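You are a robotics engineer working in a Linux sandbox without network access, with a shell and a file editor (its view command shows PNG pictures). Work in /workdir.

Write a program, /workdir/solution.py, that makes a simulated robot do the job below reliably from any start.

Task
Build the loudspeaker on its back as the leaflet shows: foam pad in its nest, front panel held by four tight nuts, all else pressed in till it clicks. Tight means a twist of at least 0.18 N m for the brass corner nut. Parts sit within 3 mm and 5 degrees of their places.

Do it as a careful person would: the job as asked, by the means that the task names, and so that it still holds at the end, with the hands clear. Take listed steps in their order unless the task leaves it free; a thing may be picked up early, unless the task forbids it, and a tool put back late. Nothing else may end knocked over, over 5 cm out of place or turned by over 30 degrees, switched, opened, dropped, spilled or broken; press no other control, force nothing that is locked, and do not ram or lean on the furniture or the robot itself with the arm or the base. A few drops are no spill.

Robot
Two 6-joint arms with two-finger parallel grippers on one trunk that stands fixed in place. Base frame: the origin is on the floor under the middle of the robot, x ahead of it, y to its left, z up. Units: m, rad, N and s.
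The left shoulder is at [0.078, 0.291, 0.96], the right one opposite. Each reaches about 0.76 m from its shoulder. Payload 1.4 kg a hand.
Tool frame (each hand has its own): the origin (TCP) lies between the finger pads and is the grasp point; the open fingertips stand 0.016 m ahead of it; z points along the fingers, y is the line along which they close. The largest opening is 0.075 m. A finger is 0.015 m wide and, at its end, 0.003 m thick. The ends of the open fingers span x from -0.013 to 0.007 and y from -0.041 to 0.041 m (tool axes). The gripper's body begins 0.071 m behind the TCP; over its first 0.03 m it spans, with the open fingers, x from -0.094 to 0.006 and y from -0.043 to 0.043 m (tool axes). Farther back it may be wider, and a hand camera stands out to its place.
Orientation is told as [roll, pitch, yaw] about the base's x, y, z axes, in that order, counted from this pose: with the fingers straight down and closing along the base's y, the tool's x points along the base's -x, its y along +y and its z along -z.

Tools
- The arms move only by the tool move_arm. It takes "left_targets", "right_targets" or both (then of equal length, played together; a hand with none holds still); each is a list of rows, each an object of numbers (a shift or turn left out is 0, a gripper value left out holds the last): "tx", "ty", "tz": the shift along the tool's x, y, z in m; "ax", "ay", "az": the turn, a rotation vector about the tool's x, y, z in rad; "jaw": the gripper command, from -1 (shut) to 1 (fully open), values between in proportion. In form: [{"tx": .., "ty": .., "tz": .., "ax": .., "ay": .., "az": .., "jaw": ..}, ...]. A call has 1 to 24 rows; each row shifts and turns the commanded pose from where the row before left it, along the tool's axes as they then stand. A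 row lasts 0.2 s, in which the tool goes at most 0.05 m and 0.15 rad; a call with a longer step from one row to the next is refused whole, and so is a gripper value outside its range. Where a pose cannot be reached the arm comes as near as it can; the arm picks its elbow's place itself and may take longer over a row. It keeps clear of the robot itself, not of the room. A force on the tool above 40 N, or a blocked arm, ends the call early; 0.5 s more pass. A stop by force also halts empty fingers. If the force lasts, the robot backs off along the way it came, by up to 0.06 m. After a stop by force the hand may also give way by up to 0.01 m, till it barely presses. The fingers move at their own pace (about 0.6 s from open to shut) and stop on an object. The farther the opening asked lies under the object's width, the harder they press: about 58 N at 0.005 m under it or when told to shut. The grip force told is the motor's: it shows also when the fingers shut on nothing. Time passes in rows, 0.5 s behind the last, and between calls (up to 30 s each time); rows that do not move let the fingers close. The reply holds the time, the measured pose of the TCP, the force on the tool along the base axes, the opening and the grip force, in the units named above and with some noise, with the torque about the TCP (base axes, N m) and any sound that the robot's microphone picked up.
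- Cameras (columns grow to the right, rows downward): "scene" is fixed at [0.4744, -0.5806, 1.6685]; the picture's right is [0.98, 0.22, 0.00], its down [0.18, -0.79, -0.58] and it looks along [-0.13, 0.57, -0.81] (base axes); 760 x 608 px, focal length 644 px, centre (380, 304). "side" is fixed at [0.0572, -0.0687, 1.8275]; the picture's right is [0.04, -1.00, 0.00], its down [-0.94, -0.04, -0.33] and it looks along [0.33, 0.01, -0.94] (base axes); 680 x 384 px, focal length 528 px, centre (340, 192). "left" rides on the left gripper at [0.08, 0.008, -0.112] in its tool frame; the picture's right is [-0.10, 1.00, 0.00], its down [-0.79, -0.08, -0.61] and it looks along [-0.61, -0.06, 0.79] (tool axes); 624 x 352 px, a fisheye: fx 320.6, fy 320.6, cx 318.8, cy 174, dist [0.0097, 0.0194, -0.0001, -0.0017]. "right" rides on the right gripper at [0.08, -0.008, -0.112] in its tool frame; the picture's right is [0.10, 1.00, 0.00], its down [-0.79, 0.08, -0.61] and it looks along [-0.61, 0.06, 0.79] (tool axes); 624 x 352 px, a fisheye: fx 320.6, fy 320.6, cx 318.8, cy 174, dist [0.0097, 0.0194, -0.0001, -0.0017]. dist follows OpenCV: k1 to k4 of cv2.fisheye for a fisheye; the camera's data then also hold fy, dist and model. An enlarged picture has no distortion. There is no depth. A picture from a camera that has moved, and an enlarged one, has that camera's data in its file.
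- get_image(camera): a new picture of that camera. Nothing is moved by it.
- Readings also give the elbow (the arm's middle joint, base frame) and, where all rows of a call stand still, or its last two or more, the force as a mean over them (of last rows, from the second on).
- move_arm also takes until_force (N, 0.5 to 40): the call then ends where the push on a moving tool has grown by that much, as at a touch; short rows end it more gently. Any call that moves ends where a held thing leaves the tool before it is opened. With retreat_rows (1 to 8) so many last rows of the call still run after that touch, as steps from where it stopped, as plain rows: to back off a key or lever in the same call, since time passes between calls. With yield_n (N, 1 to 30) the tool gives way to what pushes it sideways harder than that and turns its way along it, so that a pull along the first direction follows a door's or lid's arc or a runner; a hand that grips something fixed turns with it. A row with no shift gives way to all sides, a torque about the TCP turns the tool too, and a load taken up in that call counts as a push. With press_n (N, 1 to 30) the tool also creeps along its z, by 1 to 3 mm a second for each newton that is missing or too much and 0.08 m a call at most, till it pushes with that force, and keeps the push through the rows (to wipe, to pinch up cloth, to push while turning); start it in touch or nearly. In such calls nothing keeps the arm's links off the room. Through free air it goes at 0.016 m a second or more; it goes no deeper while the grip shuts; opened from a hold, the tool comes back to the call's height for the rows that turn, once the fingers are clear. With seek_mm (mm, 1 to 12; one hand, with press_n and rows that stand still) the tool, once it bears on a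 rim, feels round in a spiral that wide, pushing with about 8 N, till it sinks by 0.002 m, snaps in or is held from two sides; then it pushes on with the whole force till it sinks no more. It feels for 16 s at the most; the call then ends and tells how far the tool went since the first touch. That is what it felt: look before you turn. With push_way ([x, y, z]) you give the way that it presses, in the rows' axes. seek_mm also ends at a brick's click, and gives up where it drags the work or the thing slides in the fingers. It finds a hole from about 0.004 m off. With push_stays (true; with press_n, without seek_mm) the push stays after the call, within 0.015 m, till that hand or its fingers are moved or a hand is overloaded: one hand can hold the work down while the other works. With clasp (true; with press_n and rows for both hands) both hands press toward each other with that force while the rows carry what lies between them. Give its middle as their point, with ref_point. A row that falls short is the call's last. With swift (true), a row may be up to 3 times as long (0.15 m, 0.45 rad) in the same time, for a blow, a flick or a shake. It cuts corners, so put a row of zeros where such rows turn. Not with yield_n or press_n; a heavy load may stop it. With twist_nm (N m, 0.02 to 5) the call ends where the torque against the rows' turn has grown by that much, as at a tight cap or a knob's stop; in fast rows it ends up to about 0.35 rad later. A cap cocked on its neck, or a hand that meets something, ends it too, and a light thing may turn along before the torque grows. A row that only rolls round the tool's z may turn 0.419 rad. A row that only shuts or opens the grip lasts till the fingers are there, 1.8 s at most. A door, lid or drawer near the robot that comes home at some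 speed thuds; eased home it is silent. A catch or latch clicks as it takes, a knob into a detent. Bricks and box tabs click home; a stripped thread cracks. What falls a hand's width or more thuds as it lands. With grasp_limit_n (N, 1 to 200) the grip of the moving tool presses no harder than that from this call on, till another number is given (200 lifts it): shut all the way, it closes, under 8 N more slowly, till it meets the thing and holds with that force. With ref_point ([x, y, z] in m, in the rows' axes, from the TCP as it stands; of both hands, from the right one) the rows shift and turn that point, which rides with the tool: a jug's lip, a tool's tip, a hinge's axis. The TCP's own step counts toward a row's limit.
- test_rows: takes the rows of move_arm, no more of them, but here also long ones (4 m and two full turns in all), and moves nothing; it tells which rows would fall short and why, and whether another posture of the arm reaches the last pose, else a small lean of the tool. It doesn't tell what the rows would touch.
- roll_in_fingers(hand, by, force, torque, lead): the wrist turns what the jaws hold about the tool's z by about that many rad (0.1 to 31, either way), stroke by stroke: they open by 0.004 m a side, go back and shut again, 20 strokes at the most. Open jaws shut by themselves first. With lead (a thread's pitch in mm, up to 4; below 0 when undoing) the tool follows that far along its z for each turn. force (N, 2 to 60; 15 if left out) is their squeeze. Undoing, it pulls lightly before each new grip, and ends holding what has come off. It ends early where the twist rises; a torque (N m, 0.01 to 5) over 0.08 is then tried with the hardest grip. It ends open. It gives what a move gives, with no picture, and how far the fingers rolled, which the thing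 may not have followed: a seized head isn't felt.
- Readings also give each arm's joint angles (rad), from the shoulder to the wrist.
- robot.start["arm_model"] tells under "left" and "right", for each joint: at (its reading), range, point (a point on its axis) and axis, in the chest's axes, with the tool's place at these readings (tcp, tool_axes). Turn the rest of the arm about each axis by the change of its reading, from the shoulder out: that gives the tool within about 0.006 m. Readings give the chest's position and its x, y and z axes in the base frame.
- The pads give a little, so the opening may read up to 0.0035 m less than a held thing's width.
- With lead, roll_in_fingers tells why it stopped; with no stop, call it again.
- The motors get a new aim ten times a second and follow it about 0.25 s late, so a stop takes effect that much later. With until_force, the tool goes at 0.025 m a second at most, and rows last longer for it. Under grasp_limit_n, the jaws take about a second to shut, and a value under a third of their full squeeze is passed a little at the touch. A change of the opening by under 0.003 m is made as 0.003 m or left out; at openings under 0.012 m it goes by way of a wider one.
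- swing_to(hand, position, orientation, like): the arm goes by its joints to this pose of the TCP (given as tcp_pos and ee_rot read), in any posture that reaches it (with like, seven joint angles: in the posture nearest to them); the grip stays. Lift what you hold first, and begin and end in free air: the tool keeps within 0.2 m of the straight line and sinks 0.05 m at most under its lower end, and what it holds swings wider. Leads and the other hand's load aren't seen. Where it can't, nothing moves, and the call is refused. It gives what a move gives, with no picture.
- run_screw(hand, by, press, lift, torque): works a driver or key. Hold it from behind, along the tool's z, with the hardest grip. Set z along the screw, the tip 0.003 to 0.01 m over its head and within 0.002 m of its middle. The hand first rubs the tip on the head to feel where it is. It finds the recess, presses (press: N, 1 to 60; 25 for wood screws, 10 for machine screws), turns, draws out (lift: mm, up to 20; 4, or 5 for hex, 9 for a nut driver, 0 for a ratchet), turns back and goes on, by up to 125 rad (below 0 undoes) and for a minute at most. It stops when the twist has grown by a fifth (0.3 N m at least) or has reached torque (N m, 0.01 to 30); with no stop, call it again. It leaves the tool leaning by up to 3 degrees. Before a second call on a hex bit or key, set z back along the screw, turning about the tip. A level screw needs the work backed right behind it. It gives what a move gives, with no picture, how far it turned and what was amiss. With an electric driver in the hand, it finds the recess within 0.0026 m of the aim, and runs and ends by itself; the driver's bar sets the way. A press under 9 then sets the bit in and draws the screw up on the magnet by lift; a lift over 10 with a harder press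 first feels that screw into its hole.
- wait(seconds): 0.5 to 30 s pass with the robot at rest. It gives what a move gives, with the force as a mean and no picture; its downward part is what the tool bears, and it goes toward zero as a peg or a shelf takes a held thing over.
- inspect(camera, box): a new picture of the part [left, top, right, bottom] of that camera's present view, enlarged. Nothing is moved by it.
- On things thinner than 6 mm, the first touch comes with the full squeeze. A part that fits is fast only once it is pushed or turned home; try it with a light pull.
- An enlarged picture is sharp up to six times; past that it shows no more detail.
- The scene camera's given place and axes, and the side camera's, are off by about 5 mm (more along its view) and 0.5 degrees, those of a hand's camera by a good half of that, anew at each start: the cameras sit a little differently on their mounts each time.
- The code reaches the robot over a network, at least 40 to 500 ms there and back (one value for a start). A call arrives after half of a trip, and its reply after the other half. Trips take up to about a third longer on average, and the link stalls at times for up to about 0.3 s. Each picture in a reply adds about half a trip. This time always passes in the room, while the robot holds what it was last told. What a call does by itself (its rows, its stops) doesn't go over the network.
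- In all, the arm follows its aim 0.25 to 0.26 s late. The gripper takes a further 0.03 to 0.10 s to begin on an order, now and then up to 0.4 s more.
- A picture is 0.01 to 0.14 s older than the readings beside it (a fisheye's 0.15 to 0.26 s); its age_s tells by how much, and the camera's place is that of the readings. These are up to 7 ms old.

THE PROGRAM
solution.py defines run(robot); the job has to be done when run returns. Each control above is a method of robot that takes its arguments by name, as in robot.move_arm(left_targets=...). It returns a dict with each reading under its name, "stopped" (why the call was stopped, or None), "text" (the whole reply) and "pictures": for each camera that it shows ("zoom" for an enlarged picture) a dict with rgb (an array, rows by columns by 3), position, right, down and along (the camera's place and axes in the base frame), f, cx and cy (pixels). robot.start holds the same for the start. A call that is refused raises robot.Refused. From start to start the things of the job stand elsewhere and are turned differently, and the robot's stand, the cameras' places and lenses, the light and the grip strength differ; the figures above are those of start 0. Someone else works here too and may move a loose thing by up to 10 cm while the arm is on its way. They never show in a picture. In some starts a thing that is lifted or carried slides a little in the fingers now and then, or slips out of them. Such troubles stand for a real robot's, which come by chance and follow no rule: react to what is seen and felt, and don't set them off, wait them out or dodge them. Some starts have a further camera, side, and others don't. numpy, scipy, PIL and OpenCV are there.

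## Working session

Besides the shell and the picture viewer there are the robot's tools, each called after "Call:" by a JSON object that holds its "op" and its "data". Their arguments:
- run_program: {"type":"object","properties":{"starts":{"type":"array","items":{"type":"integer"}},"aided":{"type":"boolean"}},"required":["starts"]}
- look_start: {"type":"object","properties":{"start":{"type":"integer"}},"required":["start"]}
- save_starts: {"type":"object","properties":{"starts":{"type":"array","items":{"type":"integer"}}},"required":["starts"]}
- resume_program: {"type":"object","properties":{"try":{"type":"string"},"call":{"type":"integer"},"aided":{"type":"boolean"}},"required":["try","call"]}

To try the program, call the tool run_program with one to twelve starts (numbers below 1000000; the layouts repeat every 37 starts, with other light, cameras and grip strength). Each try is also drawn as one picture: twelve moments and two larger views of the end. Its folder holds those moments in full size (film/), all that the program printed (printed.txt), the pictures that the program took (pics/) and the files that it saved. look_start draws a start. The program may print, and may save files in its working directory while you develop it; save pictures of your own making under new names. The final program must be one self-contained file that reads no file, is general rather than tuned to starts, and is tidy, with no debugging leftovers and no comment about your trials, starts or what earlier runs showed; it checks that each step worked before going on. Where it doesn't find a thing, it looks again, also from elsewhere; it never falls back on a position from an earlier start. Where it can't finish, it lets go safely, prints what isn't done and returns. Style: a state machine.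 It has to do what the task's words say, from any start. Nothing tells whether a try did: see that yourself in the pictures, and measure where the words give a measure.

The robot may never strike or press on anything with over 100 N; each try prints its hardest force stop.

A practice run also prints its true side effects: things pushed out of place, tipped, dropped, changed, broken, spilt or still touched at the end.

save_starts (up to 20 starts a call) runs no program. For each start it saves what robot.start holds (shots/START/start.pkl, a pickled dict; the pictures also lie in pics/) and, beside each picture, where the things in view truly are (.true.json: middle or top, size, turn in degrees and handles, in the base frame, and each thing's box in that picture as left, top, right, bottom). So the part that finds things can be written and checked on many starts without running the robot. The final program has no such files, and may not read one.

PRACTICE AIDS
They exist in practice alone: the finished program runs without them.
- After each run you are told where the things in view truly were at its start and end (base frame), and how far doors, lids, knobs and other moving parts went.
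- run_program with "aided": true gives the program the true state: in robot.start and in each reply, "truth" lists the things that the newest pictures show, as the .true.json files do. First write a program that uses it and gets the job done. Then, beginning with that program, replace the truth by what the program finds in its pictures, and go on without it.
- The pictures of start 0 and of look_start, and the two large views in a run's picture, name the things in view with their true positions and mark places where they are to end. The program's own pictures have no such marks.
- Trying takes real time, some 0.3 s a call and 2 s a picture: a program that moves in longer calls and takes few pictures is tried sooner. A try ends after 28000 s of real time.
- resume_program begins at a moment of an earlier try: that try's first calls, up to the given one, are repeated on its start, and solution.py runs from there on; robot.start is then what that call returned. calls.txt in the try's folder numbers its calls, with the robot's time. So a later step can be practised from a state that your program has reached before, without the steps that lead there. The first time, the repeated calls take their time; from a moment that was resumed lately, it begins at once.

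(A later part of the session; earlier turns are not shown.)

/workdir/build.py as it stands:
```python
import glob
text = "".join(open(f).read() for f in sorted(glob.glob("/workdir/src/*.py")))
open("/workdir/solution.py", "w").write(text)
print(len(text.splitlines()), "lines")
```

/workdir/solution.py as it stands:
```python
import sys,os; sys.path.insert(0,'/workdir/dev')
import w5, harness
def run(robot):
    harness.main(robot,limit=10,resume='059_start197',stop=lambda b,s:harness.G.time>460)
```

Call:
{"op": "resume_program", "data": {"try": "059_start197", "call": 152, "aided": true}}

```text
start 197: the program ran to its end; ended at 404 s after 65 calls; force stops 0; side effects: none; picture: runs/060_start197/film.png
truly, at the start (base frame, m): yellow foam pad middle [0.601, 0.369, 0.784], turned -90.0 degrees; cream front panel middle [0.526, 0.222, 0.789], turned -90.0 degrees; green crossover board middle [0.444, 0.422, 0.785], turned 114.0 degrees; blue capacitor middle [0.496, 0.413, 0.779], turned -19.0 degrees; brass corner nut middle [0.421, -0.086, 0.776], turned -90.0 degrees; brass corner nut middle [0.421, -0.144, 0.776], turned -90.0 degrees; brass corner nut middle [0.421, -0.202, 0.776], turned -90.0 degrees; brass corner nut middle [0.394, -0.251, 0.776], turned -7.0 degrees; woofer middle [0.606, -0.116, 0.803], turned -90.0 degrees; silver trim ring middle [0.606, -0.256, 0.775], turned -90.0 degrees; tweeter middle [0.469, -0.065, 0.786], turned -67.0 degrees; grey port tube middle [0.499, -0.271, 0.785], turned -3.0 degrees; grey port tube middle [0.484, -0.371, 0.773], turned -172.0 degrees; speaker cabinet middle [0.526, 0.044, 0.823], turned -90.0 degrees; speaker work board middle [0.526, 0.044, 0.773], turned -90.0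 degrees
truly, at the end (base frame, m): yellow foam pad middle [0.601, 0.369, 0.784], turned -90.0 degrees; cream front panel middle [0.502, 0.045, 0.86], turned -90.0 degrees; green crossover board middle [0.444, 0.422, 0.785], turned 114.0 degrees; blue capacitor middle [0.495, 0.411, 0.779], turned -100.0 degrees; brass corner nut middle [0.421, -0.086, 0.776], turned -90.0 degrees; brass corner nut middle [0.421, -0.144, 0.776], turned -90.0 degrees; brass corner nut middle [0.421, -0.202, 0.776], turned -90.0 degrees; brass corner nut middle [0.394, -0.251, 0.776], turned -7.0 degrees; woofer middle [0.466, 0.045, 0.856], turned -38.0 degrees; silver trim ring middle [0.606, -0.256, 0.775], turned -90.0 degrees; tweeter middle [0.469, -0.065, 0.786], turned -67.0 degrees; grey port tube middle [0.498, -0.276, 0.784], turned -82.0 degrees; grey port tube middle [0.484, -0.371, 0.773], turned -172.0 degrees
truly, parts that move: lighter trigger slides from 0 (shut) to 3 (open) mm: -0 at the start, -0 to -0 on the way, -0 at the end
left: [] t 404 cpu 5 mem 180 woofer:noway
```

```bash
cd /workdir; grep -n "^[A-Z]\|plan\|  !" runs/060_start197/log.txt | cut -c1-150; python3 build.py; cmp solution.py solution_060.py.txt; cd dev; python3 names.py | grep -v "unused local"; cd ..; cp -r src src_061; head -32 solution.py; tail -5 solution.py; grep -n "open(\|pickle\|truth\|import " solution.py
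```

```text
1:RESUMED /workdir/runs/059_start197/ck0152.pkl
2:LOOK woofer c152 t284 u1 r0
4:PLAN woofer c154 t291 u1 r7
5:   plan failed no way to take the woofer to its place
6:SLIDE woofer c154 t291 u2 r7
15:LOOK woofer c168 t318 u2 r60
18:PLAN woofer c175 t335 u3 r79
19:   plan woofer right 10.1 final 15/49/0 45/50/0 G [-7.9 0.0 63.2] open [44.0 44.0]
20:PICK woofer c175 t335 u3 r79
22:PLAN woofer c179 t341 u4 r91
23:   plan woofer right 8.7 final 15/49/1 45/50/0 G [-7.9 0.0 63.2] open [33.0 44.0]
24:PICK woofer c179 t341 u4 r91
31:INSERT woofer c189 t356 u4 r110
45:      ! 211 heard: snap
48:CHECK woofer c215 t397 u5 r207
49:FINISH  c215 t397 u5 r207
50:The loudspeaker is built.
2666 lines
unused: ['run']
unused methods: ['survey', 'choose', 'slide', 'search', 'plan', 'check', 'stance', 'screw', 'tighten', 'recover', 'finish']
long lines: []
"""Builds the loudspeaker of the leaflet with two arms and their hand cameras."""
import re
from collections import namedtuple
from contextlib import suppress
from copy import copy
from enum import Enum
from functools import cached_property

import cv2
import numpy as np
from scipy.ndimage import gaussian_filter1d, maximum_filter1d
from scipy.spatial import ConvexHull
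from scipy.spatial.transform import Rotation

MM = 1e-3
DEG = np.pi / 180
X, Y, Z = np.eye(3)
FINGERS_DOWN = np.diag([-1.0, 1.0, -1.0])
RNG = np.random.default_rng(0)


class Trouble(Exception):
    """A step did not work as it should; the state machine decides what follows."""


class Lost(Trouble):
    """A part is not where it was thought to be."""


class Askew(Trouble):
    """A part has turned too far in the fingers to go into its seat."""

        return State.DONE


def run(robot):
    Builder(robot).run()
2:import re
3:from collections import namedtuple
4:from contextlib import suppress
5:from copy import copy
6:from enum import Enum
7:from functools import cached_property
9:import cv2
10:import numpy as np
11:from scipy.ndimage import gaussian_filter1d, maximum_filter1d
12:from scipy.spatial import ConvexHull
13:from scipy.spatial.transform import Rotation
```

Call:
{"op": "run_program", "data": {"starts": [205,206,207,208,209,210,211,212,213,214,215,216]}}

```text
start 205: the program ran to its end; ended at 2140 s after 1166 calls; force stops 0; side effects: none; picture: runs/061_start205/film.png
truly, at the start (base frame, m): yellow foam pad middle [0.501, 0.319, 0.784], turned -90.0 degrees; cream front panel middle [0.426, 0.172, 0.789], turned -90.0 degrees; green crossover board middle [0.277, 0.354, 0.785], turned -153.0 degrees; blue capacitor middle [0.607, 0.369, 0.768], turned -23.0 degrees; brass corner nut middle [0.293, -0.107, 0.776], turned -65.0 degrees; brass corner nut middle [0.321, -0.194, 0.776], turned -90.0 degrees; brass corner nut middle [0.321, -0.252, 0.776], turned -90.0 degrees; brass corner nut middle [0.312, -0.305, 0.776], turned 132.0 degrees; woofer middle [0.506, -0.166, 0.803], turned -90.0 degrees; silver trim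 ring middle [0.506, -0.306, 0.775], turned -90.0 degrees; tweeter middle [0.398, -0.146, 0.786], turned -90.0 degrees; grey port tube middle [0.406, -0.187, 0.785], turned -10.0 degrees; grey port tube middle [0.388, -0.438, 0.773], turned -16.0 degrees; speaker cabinet middle [0.426, -0.006, 0.823], turned -90.0 degrees; speaker work board middle [0.426, -0.006, 0.773], turned -90.0 degrees; loudspeaker leaflet middle [0.68, -0.091, 0.893], turned -89.0 degrees
truly, at the end (base frame, m): yellow foam pad middle [0.381, -0.004, 0.794], turned -92.0 degrees; cream front panel middle [0.425, -0.004, 0.86], turned -92.0 degrees; green crossover board middle [0.477, -0.006, 0.795], turned -92.0 degrees; blue capacitor middle [0.477, -0.025, 0.801], turned -76.0 degrees; brass corner nut middle [0.327, -0.059, 0.87], turned 136.0 degrees; brass corner nut middle [0.524, 0.05, 0.87], turned -57.0 degrees; brass corner nut middle [0.33, 0.055, 0.87], turned 157.0 degrees; brass corner nut middle [0.521, -0.064, 0.87], turned 141.0 degrees; woofer middle [0.389, -0.003, 0.856], turned 153.0 degrees; silver trim ring middle [0.389, -0.003, 0.873], turned -31.0 degrees; tweeter middle [0.495, -0.006, 0.865], turned -77.0 degrees; grey port tube middle [0.461, -0.049, 0.855], turned -100.0 degrees; grey port tube middle [0.463, 0.039, 0.855], turned -84.0 degrees; lighter trigger middle [0.565, 0.656, 0.788], slid to -0.0 (shut 0.0, open 0.003)
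truly, parts that move: lighter trigger slides from 0 (shut) to 3 (open) mm: -0 at the start, -0 to -0 on the way, -0 at the end; music box lid turns from 0 (shut) to 100 (open) degrees: -0 at the start, -0 to -0 on the way, -0 at the end
tweeter: stopped in row 7 (right hand): the held thing left the tool; the commanded pose is now the measured one
woofer: stopped in row 5 (right hand): the held thing left the tool; the commanded pose is now the measured one
The loudspeaker is built.

start 206: the program ran to its end; ended at 1040 s after 490 calls; force stops 0; side effects: none; picture: runs/061_start206/film.png
truly, at the start (base frame, m): yellow foam pad middle [0.451, 0.269, 0.784], turned -90.0 degrees; cream front panel middle [0.376, 0.122, 0.789], turned -90.0 degrees; green crossover board middle [0.237, 0.301, 0.785], turned 114.0 degrees; blue capacitor middle [0.311, 0.283, 0.779], turned 126.0 degrees; brass corner nut middle [0.259, -0.188, 0.776], turned -28.0 degrees; brass corner nut middle [0.271, -0.244, 0.776], turned -90.0 degrees; brass corner nut middle [0.271, -0.302, 0.776], turned -90.0 degrees; brass corner nut middle [0.271, -0.36, 0.776], turned -90.0 degrees; woofer middle [0.456, -0.216, 0.803], turned -90.0 degrees; silver trim ring middle [0.456, -0.356, 0.775], turned -90.0 degrees; tweeter middle [0.316, -0.353, 0.786], turned 14.0 degrees; grey port tube middle [0.32, -0.413, 0.785], turned -91.0 degrees; grey port tube middle [0.236, -0.133, 0.785], turned -77.0 degrees; speaker cabinet middle [0.376, -0.056, 0.823], turned -90.0 degrees; speaker work board middle [0.376, -0.056, 0.773], turned -90.0 degrees; loudspeaker leaflet middle [0.636, -0.141, 0.893], turned -88.0 degrees
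truly, at the end (base frame, m): yellow foam pad middle [0.451, 0.269, 0.784], turned -90.0 degrees; cream front panel middle [0.376, 0.122, 0.789], turned -90.0 degrees; green crossover board middle [0.431, -0.05, 0.795], turned -88.0 degrees; blue capacitor middle [0.431, -0.069, 0.801], turned -136.0 degrees; brass corner nut middle [0.259, -0.188, 0.776], turned -28.0 degrees; brass corner nut middle [0.271, -0.244, 0.776], turned -90.0 degrees; brass corner nut middle [0.271, -0.302, 0.776], turned -90.0 degrees; brass corner nut middle [0.271, -0.36, 0.776], turned -90.0 degrees; woofer middle [0.456, -0.216, 0.803], turned -90.0 degrees; silver trim ring middle [0.456, -0.356, 0.775], turned -90.0 degrees; tweeter middle [0.316, -0.353, 0.786], turned 14.0 degrees; grey port tube middle [0.314, -0.413, 0.784], turned -170.0 degrees; grey port tube middle [0.338, -0.495, 0.773], turned 80.0 degrees; lighter trigger middle [0.515, 0.606, 0.788], slid to -0.0 (shut 0.0, open 0.003); candle lighter middle [0.513, 0.591, 0.772], turned -100.0 degrees; coffee pot middle [0.57, -0.463, 0.805], turned 90.0 degrees
truly, parts that move: lighter trigger slides from 0 (shut) to 3 (open) mm: -0 at the start, -0 to -0 on the way, -0 at the end; music box lid turns from 0 (shut) to 100 (open) degrees: -0 at the start, -0 to -0 on the way, -0 at the end
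crossover: stopped in row 7 (left hand): the held thing left the tool; the commanded pose is now the measured one
Not done: capacitor, foam, panel, nut, nut, nut, nut, tube, tube, tweeter, woofer, ring (something is in the hand's way)

start 207: the program ran to its end; ended at 2063 s after 1067 calls; force stops 0; side effects: none; picture: runs/061_start207/film.png
truly, at the start (base frame, m): yellow foam pad middle [0.451, 0.369, 0.784], turned -90.0 degrees; cream front panel middle [0.376, 0.222, 0.789], turned -90.0 degrees; green crossover board middle [0.328, 0.42, 0.785], turned 4.0 degrees; blue capacitor middle [0.512, 0.417, 0.779], turned 0.0 degrees; brass corner nut middle [0.271, -0.086, 0.776], turned -90.0 degrees; brass corner nut middle [0.271, -0.144, 0.776], turned -90.0 degrees; brass corner nut middle [0.271, -0.202, 0.776], turned -90.0 degrees; brass corner nut middle [0.271, -0.26, 0.776], turned -90.0 degrees; woofer middle [0.456, -0.116, 0.803], turned -90.0 degrees; silver trim ring middle [0.456, -0.256, 0.775], turned -90.0 degrees; tweeter middle [0.333, -0.289, 0.786], turned 157.0 degrees; grey port tube middle [0.299, -0.15, 0.784], turned -158.0 degrees; grey port tube middle [0.255, -0.314, 0.784], turned -84.0 degrees; speaker cabinet middle [0.376, 0.044, 0.823], turned -90.0 degrees; speaker work board middle [0.376, 0.044, 0.773], turned -90.0 degrees; loudspeaker leaflet middle [0.646, -0.046, 0.893], turned -90.0 degrees
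truly, at the end (base frame, m): yellow foam pad middle [0.333, 0.05, 0.794], turned -88.0 degrees; cream front panel middle [0.376, 0.054, 0.86], turned -88.0 degrees; green crossover board middle [0.428, 0.054, 0.795], turned -88.0 degrees; blue capacitor middle [0.429, 0.035, 0.801], turned 18.0 degrees; brass corner nut middle [0.281, -0.007, 0.87], turned -94.0 degrees; brass corner nut middle [0.472, 0.113, 0.87], turned -52.0 degrees; brass corner nut middle [0.278, 0.107, 0.87], turned 140.0 degrees; brass corner nut middle [0.475, -0.001, 0.87], turned -57.0 degrees; woofer middle [0.34, 0.052, 0.856], turned -59.0 degrees; silver trim ring middle [0.34, 0.052, 0.873], turned -43.0 degrees; tweeter middle [0.446, 0.056, 0.865], turned -172.0 degrees; grey port tube middle [0.414, 0.011, 0.855], turned -156.0 degrees; grey port tube middle [0.411, 0.099, 0.855], turned -80.0 degrees; lighter trigger middle [0.515, 0.706, 0.788], slid to -0.0 (shut 0.0, open 0.003); coffee pot middle [0.57, -0.363, 0.805], turned 90.0 degrees
truly, parts that move: lighter trigger slides from 0 (shut) to 3 (open) mm: -0 at the start, -0 to -0 on the way, -0 at the end; music box lid turns from 0 (shut) to 100 (open) degrees: -0 at the start, -0 to -0 on the way, -0 at the end
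The loudspeaker is built.

start 208: the program ran to its end; ended at 1915 s after 1012 calls; force stops 0; side effects: none; picture: runs/061_start208/film.png
truly, at the start (base frame, m): yellow foam pad middle [0.501, 0.269, 0.784], turned -90.0 degrees; cream front panel middle [0.426, 0.122, 0.789], turned -90.0 degrees; green crossover board middle [0.28, 0.269, 0.785], turned -137.0 degrees; blue capacitor middle [0.397, 0.244, 0.779], turned 47.0 degrees; brass corner nut middle [0.321, -0.186, 0.776], turned -90.0 degrees; brass corner nut middle [0.321, -0.244, 0.776], turned -90.0 degrees; brass corner nut middle [0.289, -0.281, 0.776], turned 81.0 degrees; brass corner nut middle [0.321, -0.36, 0.776], turned -90.0 degrees; woofer middle [0.506, -0.216, 0.803], turned -90.0 degrees; silver trim ring middle [0.506, -0.356, 0.775], turned -90.0 degrees; tweeter middle [0.524, -0.454, 0.78], turned 0.0 degrees; grey port tube middle [0.355, -0.222, 0.785], turned 19.0 degrees; grey port tube middle [0.311, -0.418, 0.785], turned -171.0 degrees; speaker cabinet middle [0.426, -0.056, 0.823], turned -90.0 degrees; speaker work board middle [0.426, -0.056, 0.773], turned -90.0 degrees; loudspeaker leaflet middle [0.685, -0.136, 0.893], turned -90.0 degrees
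truly, at the end (base frame, m): yellow foam pad middle [0.353, -0.052, 0.794], turned -93.0 degrees; cream front panel middle [0.398, -0.053, 0.86], turned -93.0 degrees; green crossover board middle [0.451, -0.056, 0.795], turned -93.0 degrees; blue capacitor middle [0.45, -0.075, 0.801], turned -93.0 degrees; brass corner nut middle [0.299, -0.105, 0.87], turned -91.0 degrees; brass corner nut middle [0.499, -0.001, 0.87], turned -77.0 degrees; brass corner nut middle [0.305, 0.009, 0.87], turned 145.0 degrees; brass corner nut middle [0.493, -0.115, 0.87], turned -36.0 degrees; woofer middle [0.362, -0.051, 0.856], turned -63.0 degrees; silver trim ring middle [0.362, -0.051, 0.873], turned -32.0 degrees; tweeter middle [0.468, -0.057, 0.865], turned 55.0 degrees; grey port tube middle [0.433, -0.099, 0.855], turned -115.0 degrees; grey port tube middle [0.438, -0.011, 0.855], turned -88.0 degrees; lighter trigger middle [0.566, 0.605, 0.788], slid to -0.0 (shut 0.0, open 0.003); candle lighter middle [0.563, 0.591, 0.772], turned -100.0 degrees
truly, parts that move: lighter trigger slides from 0 (shut) to 3 (open) mm: -0 at the start, -0 to -0 on the way, -0 at the end; coffee mill crank turns from 0 (shut) to 360 (open) degrees: 0 at the start, 0 to 0 on the way, 0 at the end
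The loudspeaker is built.

start 209: the program ran to its end; ended at 2335 s after 1248 calls; force stops 0; side effects: none; picture: runs/061_start209/film.png
truly, at the start (base frame, m): yellow foam pad middle [0.451, 0.319, 0.784], turned -90.0 degrees; cream front panel middle [0.376, 0.172, 0.789], turned -90.0 degrees; green crossover board middle [0.238, 0.328, 0.785], turned 179.0 degrees; blue capacitor middle [0.416, 0.374, 0.779], turned 97.0 degrees; brass corner nut middle [0.271, -0.136, 0.776], turned -90.0 degrees; brass corner nut middle [0.271, -0.194, 0.776], turned -90.0 degrees; brass corner nut middle [0.271, -0.252, 0.776], turned -90.0 degrees; brass corner nut middle [0.259, -0.285, 0.776], turned -92.0 degrees; woofer middle [0.456, -0.166, 0.803], turned -90.0 degrees; silver trim ring middle [0.456, -0.306, 0.775], turned -90.0 degrees; tweeter middle [0.343, -0.181, 0.786], turned 120.0 degrees; grey port tube middle [0.245, -0.356, 0.785], turned -94.0 degrees; grey port tube middle [0.296, -0.349, 0.785], turned -3.0 degrees; speaker cabinet middle [0.376, -0.006, 0.823], turned -90.0 degrees; speaker work board middle [0.376, -0.006, 0.773], turned -90.0 degrees; loudspeaker leaflet middle [0.628, -0.1, 0.893], turned -90.0 degrees
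truly, at the end (base frame, m): yellow foam pad middle [0.331, -0.006, 0.794], turned -90.0 degrees; cream front panel middle [0.378, -0.005, 0.86], turned -90.0 degrees; green crossover board middle [0.429, -0.006, 0.795], turned -90.0 degrees; blue capacitor middle [0.429, -0.025, 0.801], turned -72.0 degrees; brass corner nut middle [0.28, -0.062, 0.87], turned -89.0 degrees; brass corner nut middle [0.475, 0.051, 0.87], turned -53.0 degrees; brass corner nut middle [0.281, 0.052, 0.87], turned 157.0 degrees; brass corner nut middle [0.474, -0.063, 0.87], turned -100.0 degrees; woofer middle [0.342, -0.005, 0.856], turned -61.0 degrees; silver trim ring middle [0.342, -0.005, 0.873], turned -31.0 degrees; tweeter middle [0.448, -0.005, 0.865], turned 120.0 degrees; grey port tube middle [0.415, 0.039, 0.855], turned -141.0 degrees; grey port tube middle [0.415, -0.049, 0.855], turned -175.0 degrees; lighter trigger middle [0.515, 0.656, 0.788], slid to -0.0 (shut 0.0, open 0.003); candle lighter middle [0.513, 0.641, 0.772], turned -100.0 degrees; coffee pot middle [0.57, -0.413, 0.805], turned 90.0 degrees
truly, parts that move: lighter trigger slides from 0 (shut) to 3 (open) mm: -0 at the start, -0 to -0 on the way, -0 at the end; music box lid turns from 0 (shut) to 100 (open) degrees: -0 at the start, -0 to -0 on the way, -0 at the end
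crossover: the fingers missed the tube
tube: the tube does not go in
tube: the tube does not go in
tube: the tube does not go in
The loudspeaker is built.

start 210: the program ran to its end; ended at 2404 s after 1284 calls; force stops 0; side effects: none; picture: runs/061_start210/film.png
truly, at the start (base frame, m): yellow foam pad middle [0.601, 0.369, 0.784], turned -90.0 degrees; cream front panel middle [0.526, 0.222, 0.789], turned -90.0 degrees; green crossover board middle [0.383, 0.418, 0.785], turned -171.0 degrees; blue capacitor middle [0.512, 0.337, 0.779], turned 75.0 degrees; brass corner nut middle [0.421, -0.086, 0.776], turned -90.0 degrees; brass corner nut middle [0.421, -0.144, 0.776], turned -90.0 degrees; brass corner nut middle [0.421, -0.202, 0.776], turned -90.0 degrees; brass corner nut middle [0.421, -0.26, 0.776], turned -90.0 degrees; woofer middle [0.606, -0.116, 0.803], turned -90.0 degrees; silver trim ring middle [0.606, -0.256, 0.775], turned -90.0 degrees; tweeter middle [0.498, -0.096, 0.786], turned -90.0 degrees; grey port tube middle [0.507, -0.152, 0.785], turned -42.0 degrees; grey port tube middle [0.501, -0.3, 0.785], turned -134.0 degrees; speaker cabinet middle [0.526, 0.044, 0.823], turned -90.0 degrees; speaker work board middle [0.526, 0.044, 0.773], turned -90.0 degrees
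truly, at the end (base frame, m): yellow foam pad middle [0.487, 0.035, 0.794], turned -89.0 degrees; cream front panel middle [0.531, 0.037, 0.86], turned -89.0 degrees; green crossover board middle [0.582, 0.038, 0.795], turned -89.0 degrees; blue capacitor middle [0.583, 0.019, 0.801], turned 23.0 degrees; brass corner nut middle [0.435, -0.022, 0.87], turned 118.0 degrees; brass corner nut middle [0.626, 0.095, 0.87], turned -99.0 degrees; brass corner nut middle [0.432, 0.092, 0.87], turned 144.0 degrees; brass corner nut middle [0.629, -0.019, 0.87], turned -78.0 degrees; woofer middle [0.495, 0.036, 0.856], turned -75.0 degrees; silver trim ring middle [0.495, 0.036, 0.873], turned -65.0 degrees; tweeter middle [0.601, 0.039, 0.865], turned -75.0 degrees; grey port tube middle [0.569, -0.006, 0.855], turned -141.0 degrees; grey port tube middle [0.567, 0.082, 0.855], turned -130.0 degrees
truly, parts that move: lighter trigger slides from 0 (shut) to 3 (open) mm: -0 at the start, -0 to -0 on the way, -0 at the end
panel: stopped in row 7 (left hand): the held thing left the tool; the commanded pose is now the measured one
The loudspeaker is built.

start 211: the program ran to its end; ended at 2193 s after 1211 calls; force stops 0; side effects: none; picture: runs/061_start211/film.png
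truly, at the start (base frame, m): yellow foam pad middle [0.551, 0.269, 0.784], turned -90.0 degrees; cream front panel middle [0.476, 0.122, 0.789], turned -90.0 degrees; green crossover board middle [0.343, 0.317, 0.785], turned 66.0 degrees; blue capacitor middle [0.55, 0.321, 0.779], turned -142.0 degrees; brass corner nut middle [0.339, -0.154, 0.776], turned -163.0 degrees; brass corner nut middle [0.358, -0.246, 0.776], turned 166.0 degrees; brass corner nut middle [0.371, -0.302, 0.776], turned -90.0 degrees; brass corner nut middle [0.371, -0.36, 0.776], turned -90.0 degrees; woofer middle [0.556, -0.216, 0.803], turned -90.0 degrees; silver trim ring middle [0.556, -0.356, 0.775], turned -90.0 degrees; tweeter middle [0.407, -0.203, 0.786], turned -2.0 degrees; grey port tube middle [0.388, -0.414, 0.784], turned -162.0 degrees; grey port tube middle [0.332, -0.39, 0.784], turned 166.0 degrees; speaker cabinet middle [0.476, -0.056, 0.823], turned -90.0 degrees; speaker work board middle [0.476, -0.056, 0.773], turned -90.0 degrees
truly, at the end (base frame, m): yellow foam pad middle [0.428, -0.061, 0.794], turned -96.0 degrees; cream front panel middle [0.474, -0.067, 0.86], turned -96.0 degrees; green crossover board middle [0.526, -0.073, 0.795], turned -96.0 degrees; blue capacitor middle [0.524, -0.092, 0.801], turned 160.0 degrees; brass corner nut middle [0.372, -0.113, 0.87], turned 30.0 degrees; brass corner nut middle [0.577, -0.021, 0.87], turned 85.0 degrees; brass corner nut middle [0.384, 0.0, 0.87], turned 151.0 degrees; brass corner nut middle [0.564, -0.135, 0.87], turned 76.0 degrees; woofer middle [0.438, -0.063, 0.856], turned -65.0 degrees; silver trim ring middle [0.438, -0.063, 0.873], turned -22.0 degrees; tweeter middle [0.543,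 -0.075, 0.865], turned -8.0 degrees; grey port tube middle [0.506, -0.115, 0.855], turned -134.0 degrees; grey port tube middle [0.516, -0.027, 0.855], turned -6.0 degrees
truly, parts that move: lighter trigger slides from 0 (shut) to 3 (open) mm: -0 at the start, -0 to -0 on the way, -0 at the end; music box lid turns from 0 (shut) to 100 (open) degrees: -0 at the start, -0 to -0 on the way, -0 at the end
nut: stopped in row 8 (right hand): the held thing left the tool; the commanded pose is now the measured one
nut: the nut has turned in the fingers
The loudspeaker is built.

start 212: the program ran to its end; ended at 2063 s after 1050 calls; force stops 0; side effects: none; picture: runs/061_start212/film.png
truly, at the start (base frame, m): yellow foam pad middle [0.451, 0.319, 0.784], turned -90.0 degrees; cream front panel middle [0.376, 0.172, 0.789], turned -90.0 degrees; green crossover board middle [0.355, 0.358, 0.785], turned -77.0 degrees; blue capacitor middle [0.523, 0.37, 0.779], turned -12.0 degrees; brass corner nut middle [0.25, -0.135, 0.776], turned -41.0 degrees; brass corner nut middle [0.271, -0.194, 0.776], turned -90.0 degrees; brass corner nut middle [0.271, -0.252, 0.776], turned -90.0 degrees; brass corner nut middle [0.271, -0.31, 0.776], turned -90.0 degrees; woofer middle [0.456, -0.166, 0.803], turned -90.0 degrees; silver trim ring middle [0.456, -0.306, 0.775], turned -90.0 degrees; tweeter middle [0.312, -0.119, 0.786], turned -7.0 degrees; grey port tube middle [0.348, -0.221, 0.79], turned -90.0 degrees; grey port tube middle [0.346, -0.323, 0.784], turned 157.0 degrees; speaker cabinet middle [0.376, -0.006, 0.823], turned -90.0 degrees; speaker work board middle [0.376, -0.006, 0.773], turned -90.0 degrees; loudspeaker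 leaflet middle [0.628, -0.1, 0.893], turned -90.0 degrees
truly, at the end (base frame, m): yellow foam pad middle [0.329, -0.002, 0.794], turned -90.0 degrees; cream front panel middle [0.375, -0.003, 0.86], turned -90.0 degrees; green crossover board middle [0.428, -0.003, 0.795], turned -90.0 degrees; blue capacitor middle [0.427, -0.022, 0.801], turned 90.0 degrees; brass corner nut middle [0.278, -0.06, 0.87], turned 104.0 degrees; brass corner nut middle [0.473, 0.054, 0.87], turned -58.0 degrees; brass corner nut middle [0.279, 0.054, 0.87], turned -79.0 degrees; brass corner nut middle [0.472, -0.06, 0.87], turned -98.0 degrees; woofer middle [0.339, -0.003, 0.856], turned 90.0 degrees; silver trim ring middle [0.339, -0.003, 0.873], turned -31.0 degrees; tweeter middle [0.445, -0.004, 0.865], turned -22.0 degrees; grey port tube middle [0.412, -0.047, 0.855], turned -76.0 degrees; grey port tube middle [0.412, 0.041, 0.855], turned -144.0 degrees; lighter trigger middle [0.515, 0.656, 0.788], slid to -0.0 (shut 0.0, open 0.003); candle lighter middle [0.513, 0.641, 0.772], turned -100.0 degrees; coffee pot middle [0.57, -0.413, 0.805], turned 90.0 degrees
truly, parts that move: lighter trigger slides from 0 (shut) to 3 (open) mm: -0 at the start, -0 to -0 on the way, -0 at the end
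nut: stopped in row 6 (right hand): the held thing left the tool; the commanded pose is now the measured one
tweeter: the tweeter does not go in
The loudspeaker is built.

start 213: the program ran to its end; ended at 2559 s after 1361 calls; force stops 0; side effects: none; picture: runs/061_start213/film.png
truly, at the start (base frame, m): yellow foam pad middle [0.401, 0.269, 0.784], turned -90.0 degrees; cream front panel middle [0.326, 0.122, 0.789], turned -90.0 degrees; green crossover board middle [0.244, 0.263, 0.785], turned 25.0 degrees; blue capacitor middle [0.376, 0.225, 0.779], turned -15.0 degrees; brass corner nut middle [0.189, -0.178, 0.776], turned -101.0 degrees; brass corner nut middle [0.221, -0.244, 0.776], turned -90.0 degrees; brass corner nut middle [0.221, -0.302, 0.776], turned -90.0 degrees; brass corner nut middle [0.206, -0.329, 0.776], turned 30.0 degrees; woofer middle [0.402, -0.182, 0.803], turned 94.0 degrees; silver trim ring middle [0.406, -0.356, 0.775], turned -90.0 degrees; tweeter middle [0.259, -0.456, 0.775], turned -166.0 degrees; grey port tube middle [0.254, -0.343, 0.785], turned 134.0 degrees; grey port tube middle [0.422, -0.494, 0.773], turned 105.0 degrees; speaker cabinet middle [0.326, -0.056, 0.823], turned -90.0 degrees; speaker work board middle [0.326, -0.056, 0.773], turned -90.0 degrees; loudspeaker leaflet middle [0.578, -0.15, 0.893], turned -90.0 degrees
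truly, at the end (base frame, m): yellow foam pad middle [0.275, -0.046, 0.794], turned -93.0 degrees; cream front panel middle [0.322, -0.048, 0.86], turned -93.0 degrees; green crossover board middle [0.373, -0.052, 0.795], turned -94.0 degrees; blue capacitor middle [0.372, -0.071, 0.801], turned 57.0 degrees; brass corner nut middle [0.062, -0.15, 0.051], turned 127.0 degrees; brass corner nut middle [0.221, -0.1, 0.87], turned 74.0 degrees; brass corner nut middle [0.421, 0.002, 0.87], turned -17.0 degrees; brass corner nut middle [0.228, 0.014, 0.87], turned -12.0 degrees; woofer middle [0.402, -0.182, 0.803], turned 93.0 degrees; silver trim ring middle [0.406, -0.356, 0.775], turned -90.0 degrees; tweeter middle [0.259, -0.456, 0.775], turned -166.0 degrees; grey port tube middle [0.25, -0.347, 0.784], turned -147.0 degrees; grey port tube middle [0.422, -0.494, 0.773], turned 105.0 degrees; lighter trigger middle [0.466, 0.605, 0.788], slid to -0.0 (shut 0.0, open 0.003); candle lighter middle [0.463, 0.591, 0.772], turned -100.0 degrees; coffee pot middle [0.52, -0.463, 0.805], turned 90.0 degrees
truly, parts that move: lighter trigger slides from 0 (shut) to 3 (open) mm: -0 at the start, -0 to -0 on the way, -0 at the end
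nut: a pose is out of the arm's reach
nut: the nut does not go in
nut: the nut does not go in
nut: the nut is not on its stud
nut: the fingers missed the nut
nut: the fingers missed the nut
nut: the fingers missed the nut
Not done: nut, tube, tube, tweeter, woofer, ring (the fingers missed the nut)

start 214: the program ran to its end; ended at 2108 s after 1174 calls; force stops 0; side effects: none; picture: runs/061_start214/film.png
truly, at the start (base frame, m): yellow foam pad middle [0.451, 0.319, 0.784], turned -90.0 degrees; cream front panel middle [0.376, 0.172, 0.789], turned -90.0 degrees; green crossover board middle [0.256, 0.374, 0.785], turned 62.0 degrees; blue capacitor middle [0.274, 0.286, 0.779], turned -50.0 degrees; brass corner nut middle [0.248, -0.131, 0.776], turned 112.0 degrees; brass corner nut middle [0.271, -0.194, 0.776], turned -90.0 degrees; brass corner nut middle [0.271, -0.252, 0.776], turned -90.0 degrees; brass corner nut middle [0.245, -0.305, 0.776], turned -30.0 degrees; woofer middle [0.456, -0.166, 0.803], turned -90.0 degrees; silver trim ring middle [0.456, -0.306, 0.775], turned -90.0 degrees; tweeter middle [0.327, -0.334, 0.786], turned 164.0 degrees; grey port tube middle [0.217, 0.072, 0.78], turned 163.0 degrees; grey port tube middle [0.472, -0.445, 0.773], turned -54.0 degrees; speaker cabinet middle [0.376, -0.006, 0.823], turned -90.0 degrees; speaker work board middle [0.376, -0.006, 0.773], turned -90.0 degrees; loudspeaker leaflet middle [0.628, -0.1, 0.893], turned -90.0 degrees
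truly, at the end (base frame, m): yellow foam pad middle [0.333, -0.004, 0.794], turned -90.0 degrees; cream front panel middle [0.376, -0.002, 0.86], turned -90.0 degrees; green crossover board middle [0.429, -0.003, 0.795], turned -90.0 degrees; blue capacitor middle [0.429, -0.022, 0.801], turned 75.0 degrees; brass corner nut middle [0.28, -0.06, 0.87], turned -48.0 degrees; brass corner nut middle [0.474, 0.054, 0.87], turned -55.0 degrees; brass corner nut middle [0.28, 0.054, 0.87], turned -45.0 degrees; brass corner nut middle [0.474, -0.06, 0.87], turned 148.0 degrees; woofer middle [0.34, -0.002, 0.856], turned 150.0 degrees; silver trim ring middle [0.34, -0.002, 0.873], turned -29.0 degrees; tweeter middle [0.446, -0.002, 0.865], turned -167.0 degrees; grey port tube middle [0.413, 0.042, 0.855], turned 173.0 degrees; grey port tube middle [0.413, -0.046, 0.855], turned 7.0 degrees; lighter trigger middle [0.516, 0.655, 0.788], slid to -0.0 (shut 0.0, open 0.003); candle lighter middle [0.513, 0.641, 0.772], turned -100.0 degrees; coffee pot middle [0.57, -0.413, 0.805], turned 90.0 degrees
truly, parts that move: lighter trigger slides from 0 (shut) to 3 (open) mm: -0 at the start, -0 to -0 on the way, -0 at the end; coffee mill crank turns from 0 (shut) to 360 (open) degrees: 0 at the start, 0 to 0 on the way, 0 at the end; music box lid turns from 0 (shut) to 100 (open) degrees: -0 at the start, -0 to -0 on the way, -0 at the end
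nut: stopped in row 1 (right hand): the held thing left the tool; the commanded pose is now the measured one
The loudspeaker is built.

start 215: the program ran to its end; ended at 2177 s after 1202 calls; force stops 0; side effects: none; picture: runs/061_start215/film.png
truly, at the start (base frame, m): yellow foam pad middle [0.551, 0.369, 0.784], turned -90.0 degrees; cream front panel middle [0.476, 0.222, 0.789], turned -90.0 degrees; green crossover board middle [0.359, 0.365, 0.785], turned -144.0 degrees; blue capacitor middle [0.459, 0.334, 0.779], turned -65.0 degrees; brass corner nut middle [0.351, -0.061, 0.776], turned 179.0 degrees; brass corner nut middle [0.371, -0.144, 0.776], turned -90.0 degrees; brass corner nut middle [0.371, -0.202, 0.776], turned -90.0 degrees; brass corner nut middle [0.371, -0.26, 0.776], turned -90.0 degrees; woofer middle [0.556, -0.116, 0.803], turned -90.0 degrees; silver trim ring middle [0.556, -0.256, 0.775], turned -90.0 degrees; tweeter middle [0.421, -0.248, 0.786], turned 166.0 degrees; grey port tube middle [0.333, -0.304, 0.785], turned -92.0 degrees; grey port tube middle [0.517, -0.335, 0.783], turned -94.0 degrees; speaker cabinet middle [0.476, 0.044, 0.823], turned -90.0 degrees; speaker work board middle [0.476, 0.044, 0.773], turned -90.0 degrees
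truly, at the end (base frame, m): yellow foam pad middle [0.434, 0.036, 0.794], turned -89.0 degrees; cream front panel middle [0.479, 0.035, 0.86], turned -91.0 degrees; green crossover board middle [0.532, 0.033, 0.795], turned -92.0 degrees; blue capacitor middle [0.531, 0.014, 0.801], turned 44.0 degrees; brass corner nut middle [0.382, -0.021, 0.87], turned -180.0 degrees; brass corner nut middle [0.578, 0.09, 0.87], turned -105.0 degrees; brass corner nut middle [0.384, 0.093, 0.87], turned 90.0 degrees; brass corner nut middle [0.576, -0.024, 0.87], turned -70.0 degrees; woofer middle [0.443, 0.036, 0.856], turned -61.0 degrees; silver trim ring middle [0.443, 0.036, 0.873], turned -46.0 degrees; tweeter middle [0.549, 0.033, 0.865], turned -165.0 degrees; grey port tube middle [0.517, 0.078, 0.855], turned -115.0 degrees; grey port tube middle [0.515, -0.01, 0.855], turned -99.0 degrees
truly, parts that move: lighter trigger slides from 0 (shut) to 3 (open) mm: -0 at the start, -0 to -0 on the way, -0 at the end; music box lid turns from 0 (shut) to 100 (open) degrees: -0 at the start, -0 to -0 on the way, -0 at the end
nut: stopped in row 1 (right hand): the held thing left the tool; the commanded pose is now the measured one
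The loudspeaker is built.

start 216: the program ran to its end; ended at 1840 s after 979 calls; force stops 0; side effects: none; picture: runs/061_start216/film.png
truly, at the start (base frame, m): yellow foam pad middle [0.37, 0.237, 0.784], turned -23.0 degrees; cream front panel middle [0.326, 0.072, 0.789], turned -90.0 degrees; green crossover board middle [0.219, 0.265, 0.785], turned 95.0 degrees; blue capacitor middle [0.311, 0.258, 0.779], turned -75.0 degrees; brass corner nut middle [0.221, -0.236, 0.776], turned -90.0 degrees; brass corner nut middle [0.221, -0.294, 0.776], turned -90.0 degrees; brass corner nut middle [0.218, -0.35, 0.776], turned -114.0 degrees; brass corner nut middle [0.221, -0.41, 0.776], turned -90.0 degrees; woofer middle [0.406, -0.266, 0.803], turned -90.0 degrees; silver trim ring middle [0.406, -0.406, 0.775], turned -90.0 degrees; tweeter middle [0.298, -0.246, 0.786], turned -90.0 degrees; grey port tube middle [0.27, -0.316, 0.784], turned 135.0 degrees; grey port tube middle [0.363, -0.476, 0.783], turned -174.0 degrees; speaker cabinet middle [0.326, -0.106, 0.823], turned -90.0 degrees; loudspeaker leaflet middle [0.578, -0.2, 0.893], turned -90.0 degrees; speaker work board middle [0.326, -0.106, 0.773], turned -90.0 degrees
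truly, at the end (base frame, m): yellow foam pad middle [0.281, -0.103, 0.794], turned 91.0 degrees; cream front panel middle [0.326, -0.101, 0.86], turned -89.0 degrees; green crossover board middle [0.378, -0.1, 0.795], turned -89.0 degrees; blue capacitor middle [0.378, -0.119, 0.801], turned 16.0 degrees; brass corner nut middle [0.229, -0.159, 0.87], turned -73.0 degrees; brass corner nut middle [0.422, -0.043, 0.87], turned -150.0 degrees; brass corner nut middle [0.228, -0.045, 0.87], turned -124.0 degrees; brass corner nut middle [0.423, -0.157, 0.87], turned -22.0 degrees; woofer middle [0.29, -0.101, 0.856], turned 106.0 degrees; silver trim ring middle [0.29, -0.101, 0.873], turned -14.0 degrees; tweeter middle [0.396, -0.1, 0.865], turned -89.0 degrees; grey port tube middle [0.363, -0.144, 0.855], turned -52.0 degrees; grey port tube middle [0.362, -0.056, 0.855], turned -105.0 degrees; lighter trigger middle [0.466, 0.555, 0.788], slid to -0.0 (shut 0.0, open 0.003); candle lighter middle [0.463, 0.541, 0.772], turned -100.0 degrees; coffee pot middle [0.52, -0.513, 0.805], turned 90.0 degrees
truly, parts that move: lighter trigger slides from 0 (shut) to 3 (open) mm: -0 at the start, -0 to -0 on the way, -0 at the end
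panel: stopped in row 5 (left hand): the held thing left the tool; the commanded pose is now the measured one
The loudspeaker is built.
```

```bash
cd /workdir; cmp solution.py solution_060.py.txt && echo same; wc -l solution.py; ls runs | tail -15; ls runs/061_start206 runs/061_start213
```

```text
same
2666 solution.py
059_start199
059_start202
060_start197
061_start205
061_start206
061_start207
061_start208
061_start209
061_start210
061_start211
061_start212
061_start213
061_start214
061_start215
061_start216
runs/061_start206:
calls.txt
film
film.png
pics
printed.txt
solution.py

runs/061_start213:
calls.txt
film
film.png
pics
printed.txt
solution.py
```

```bash
cd /workdir; echo ---206; tail -40 runs/061_start206/printed.txt; echo ---213; tail -40 runs/061_start213/printed.txt
```

```text
---206
crossover: stopped in row 7 (left hand): the held thing left the tool; the commanded pose is now the measured one
Not done: capacitor, foam, panel, nut, nut, nut, nut, tube, tube, tweeter, woofer, ring (something is in the hand's way)
---213
nut: a pose is out of the arm's reach
nut: the nut does not go in
nut: the nut does not go in
nut: the nut is not on its stud
nut: the fingers missed the nut
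nut: the fingers missed the nut
nut: the fingers missed the nut
Not done: nut, tube, tube, tweeter, woofer, ring (the fingers missed the nut)
```

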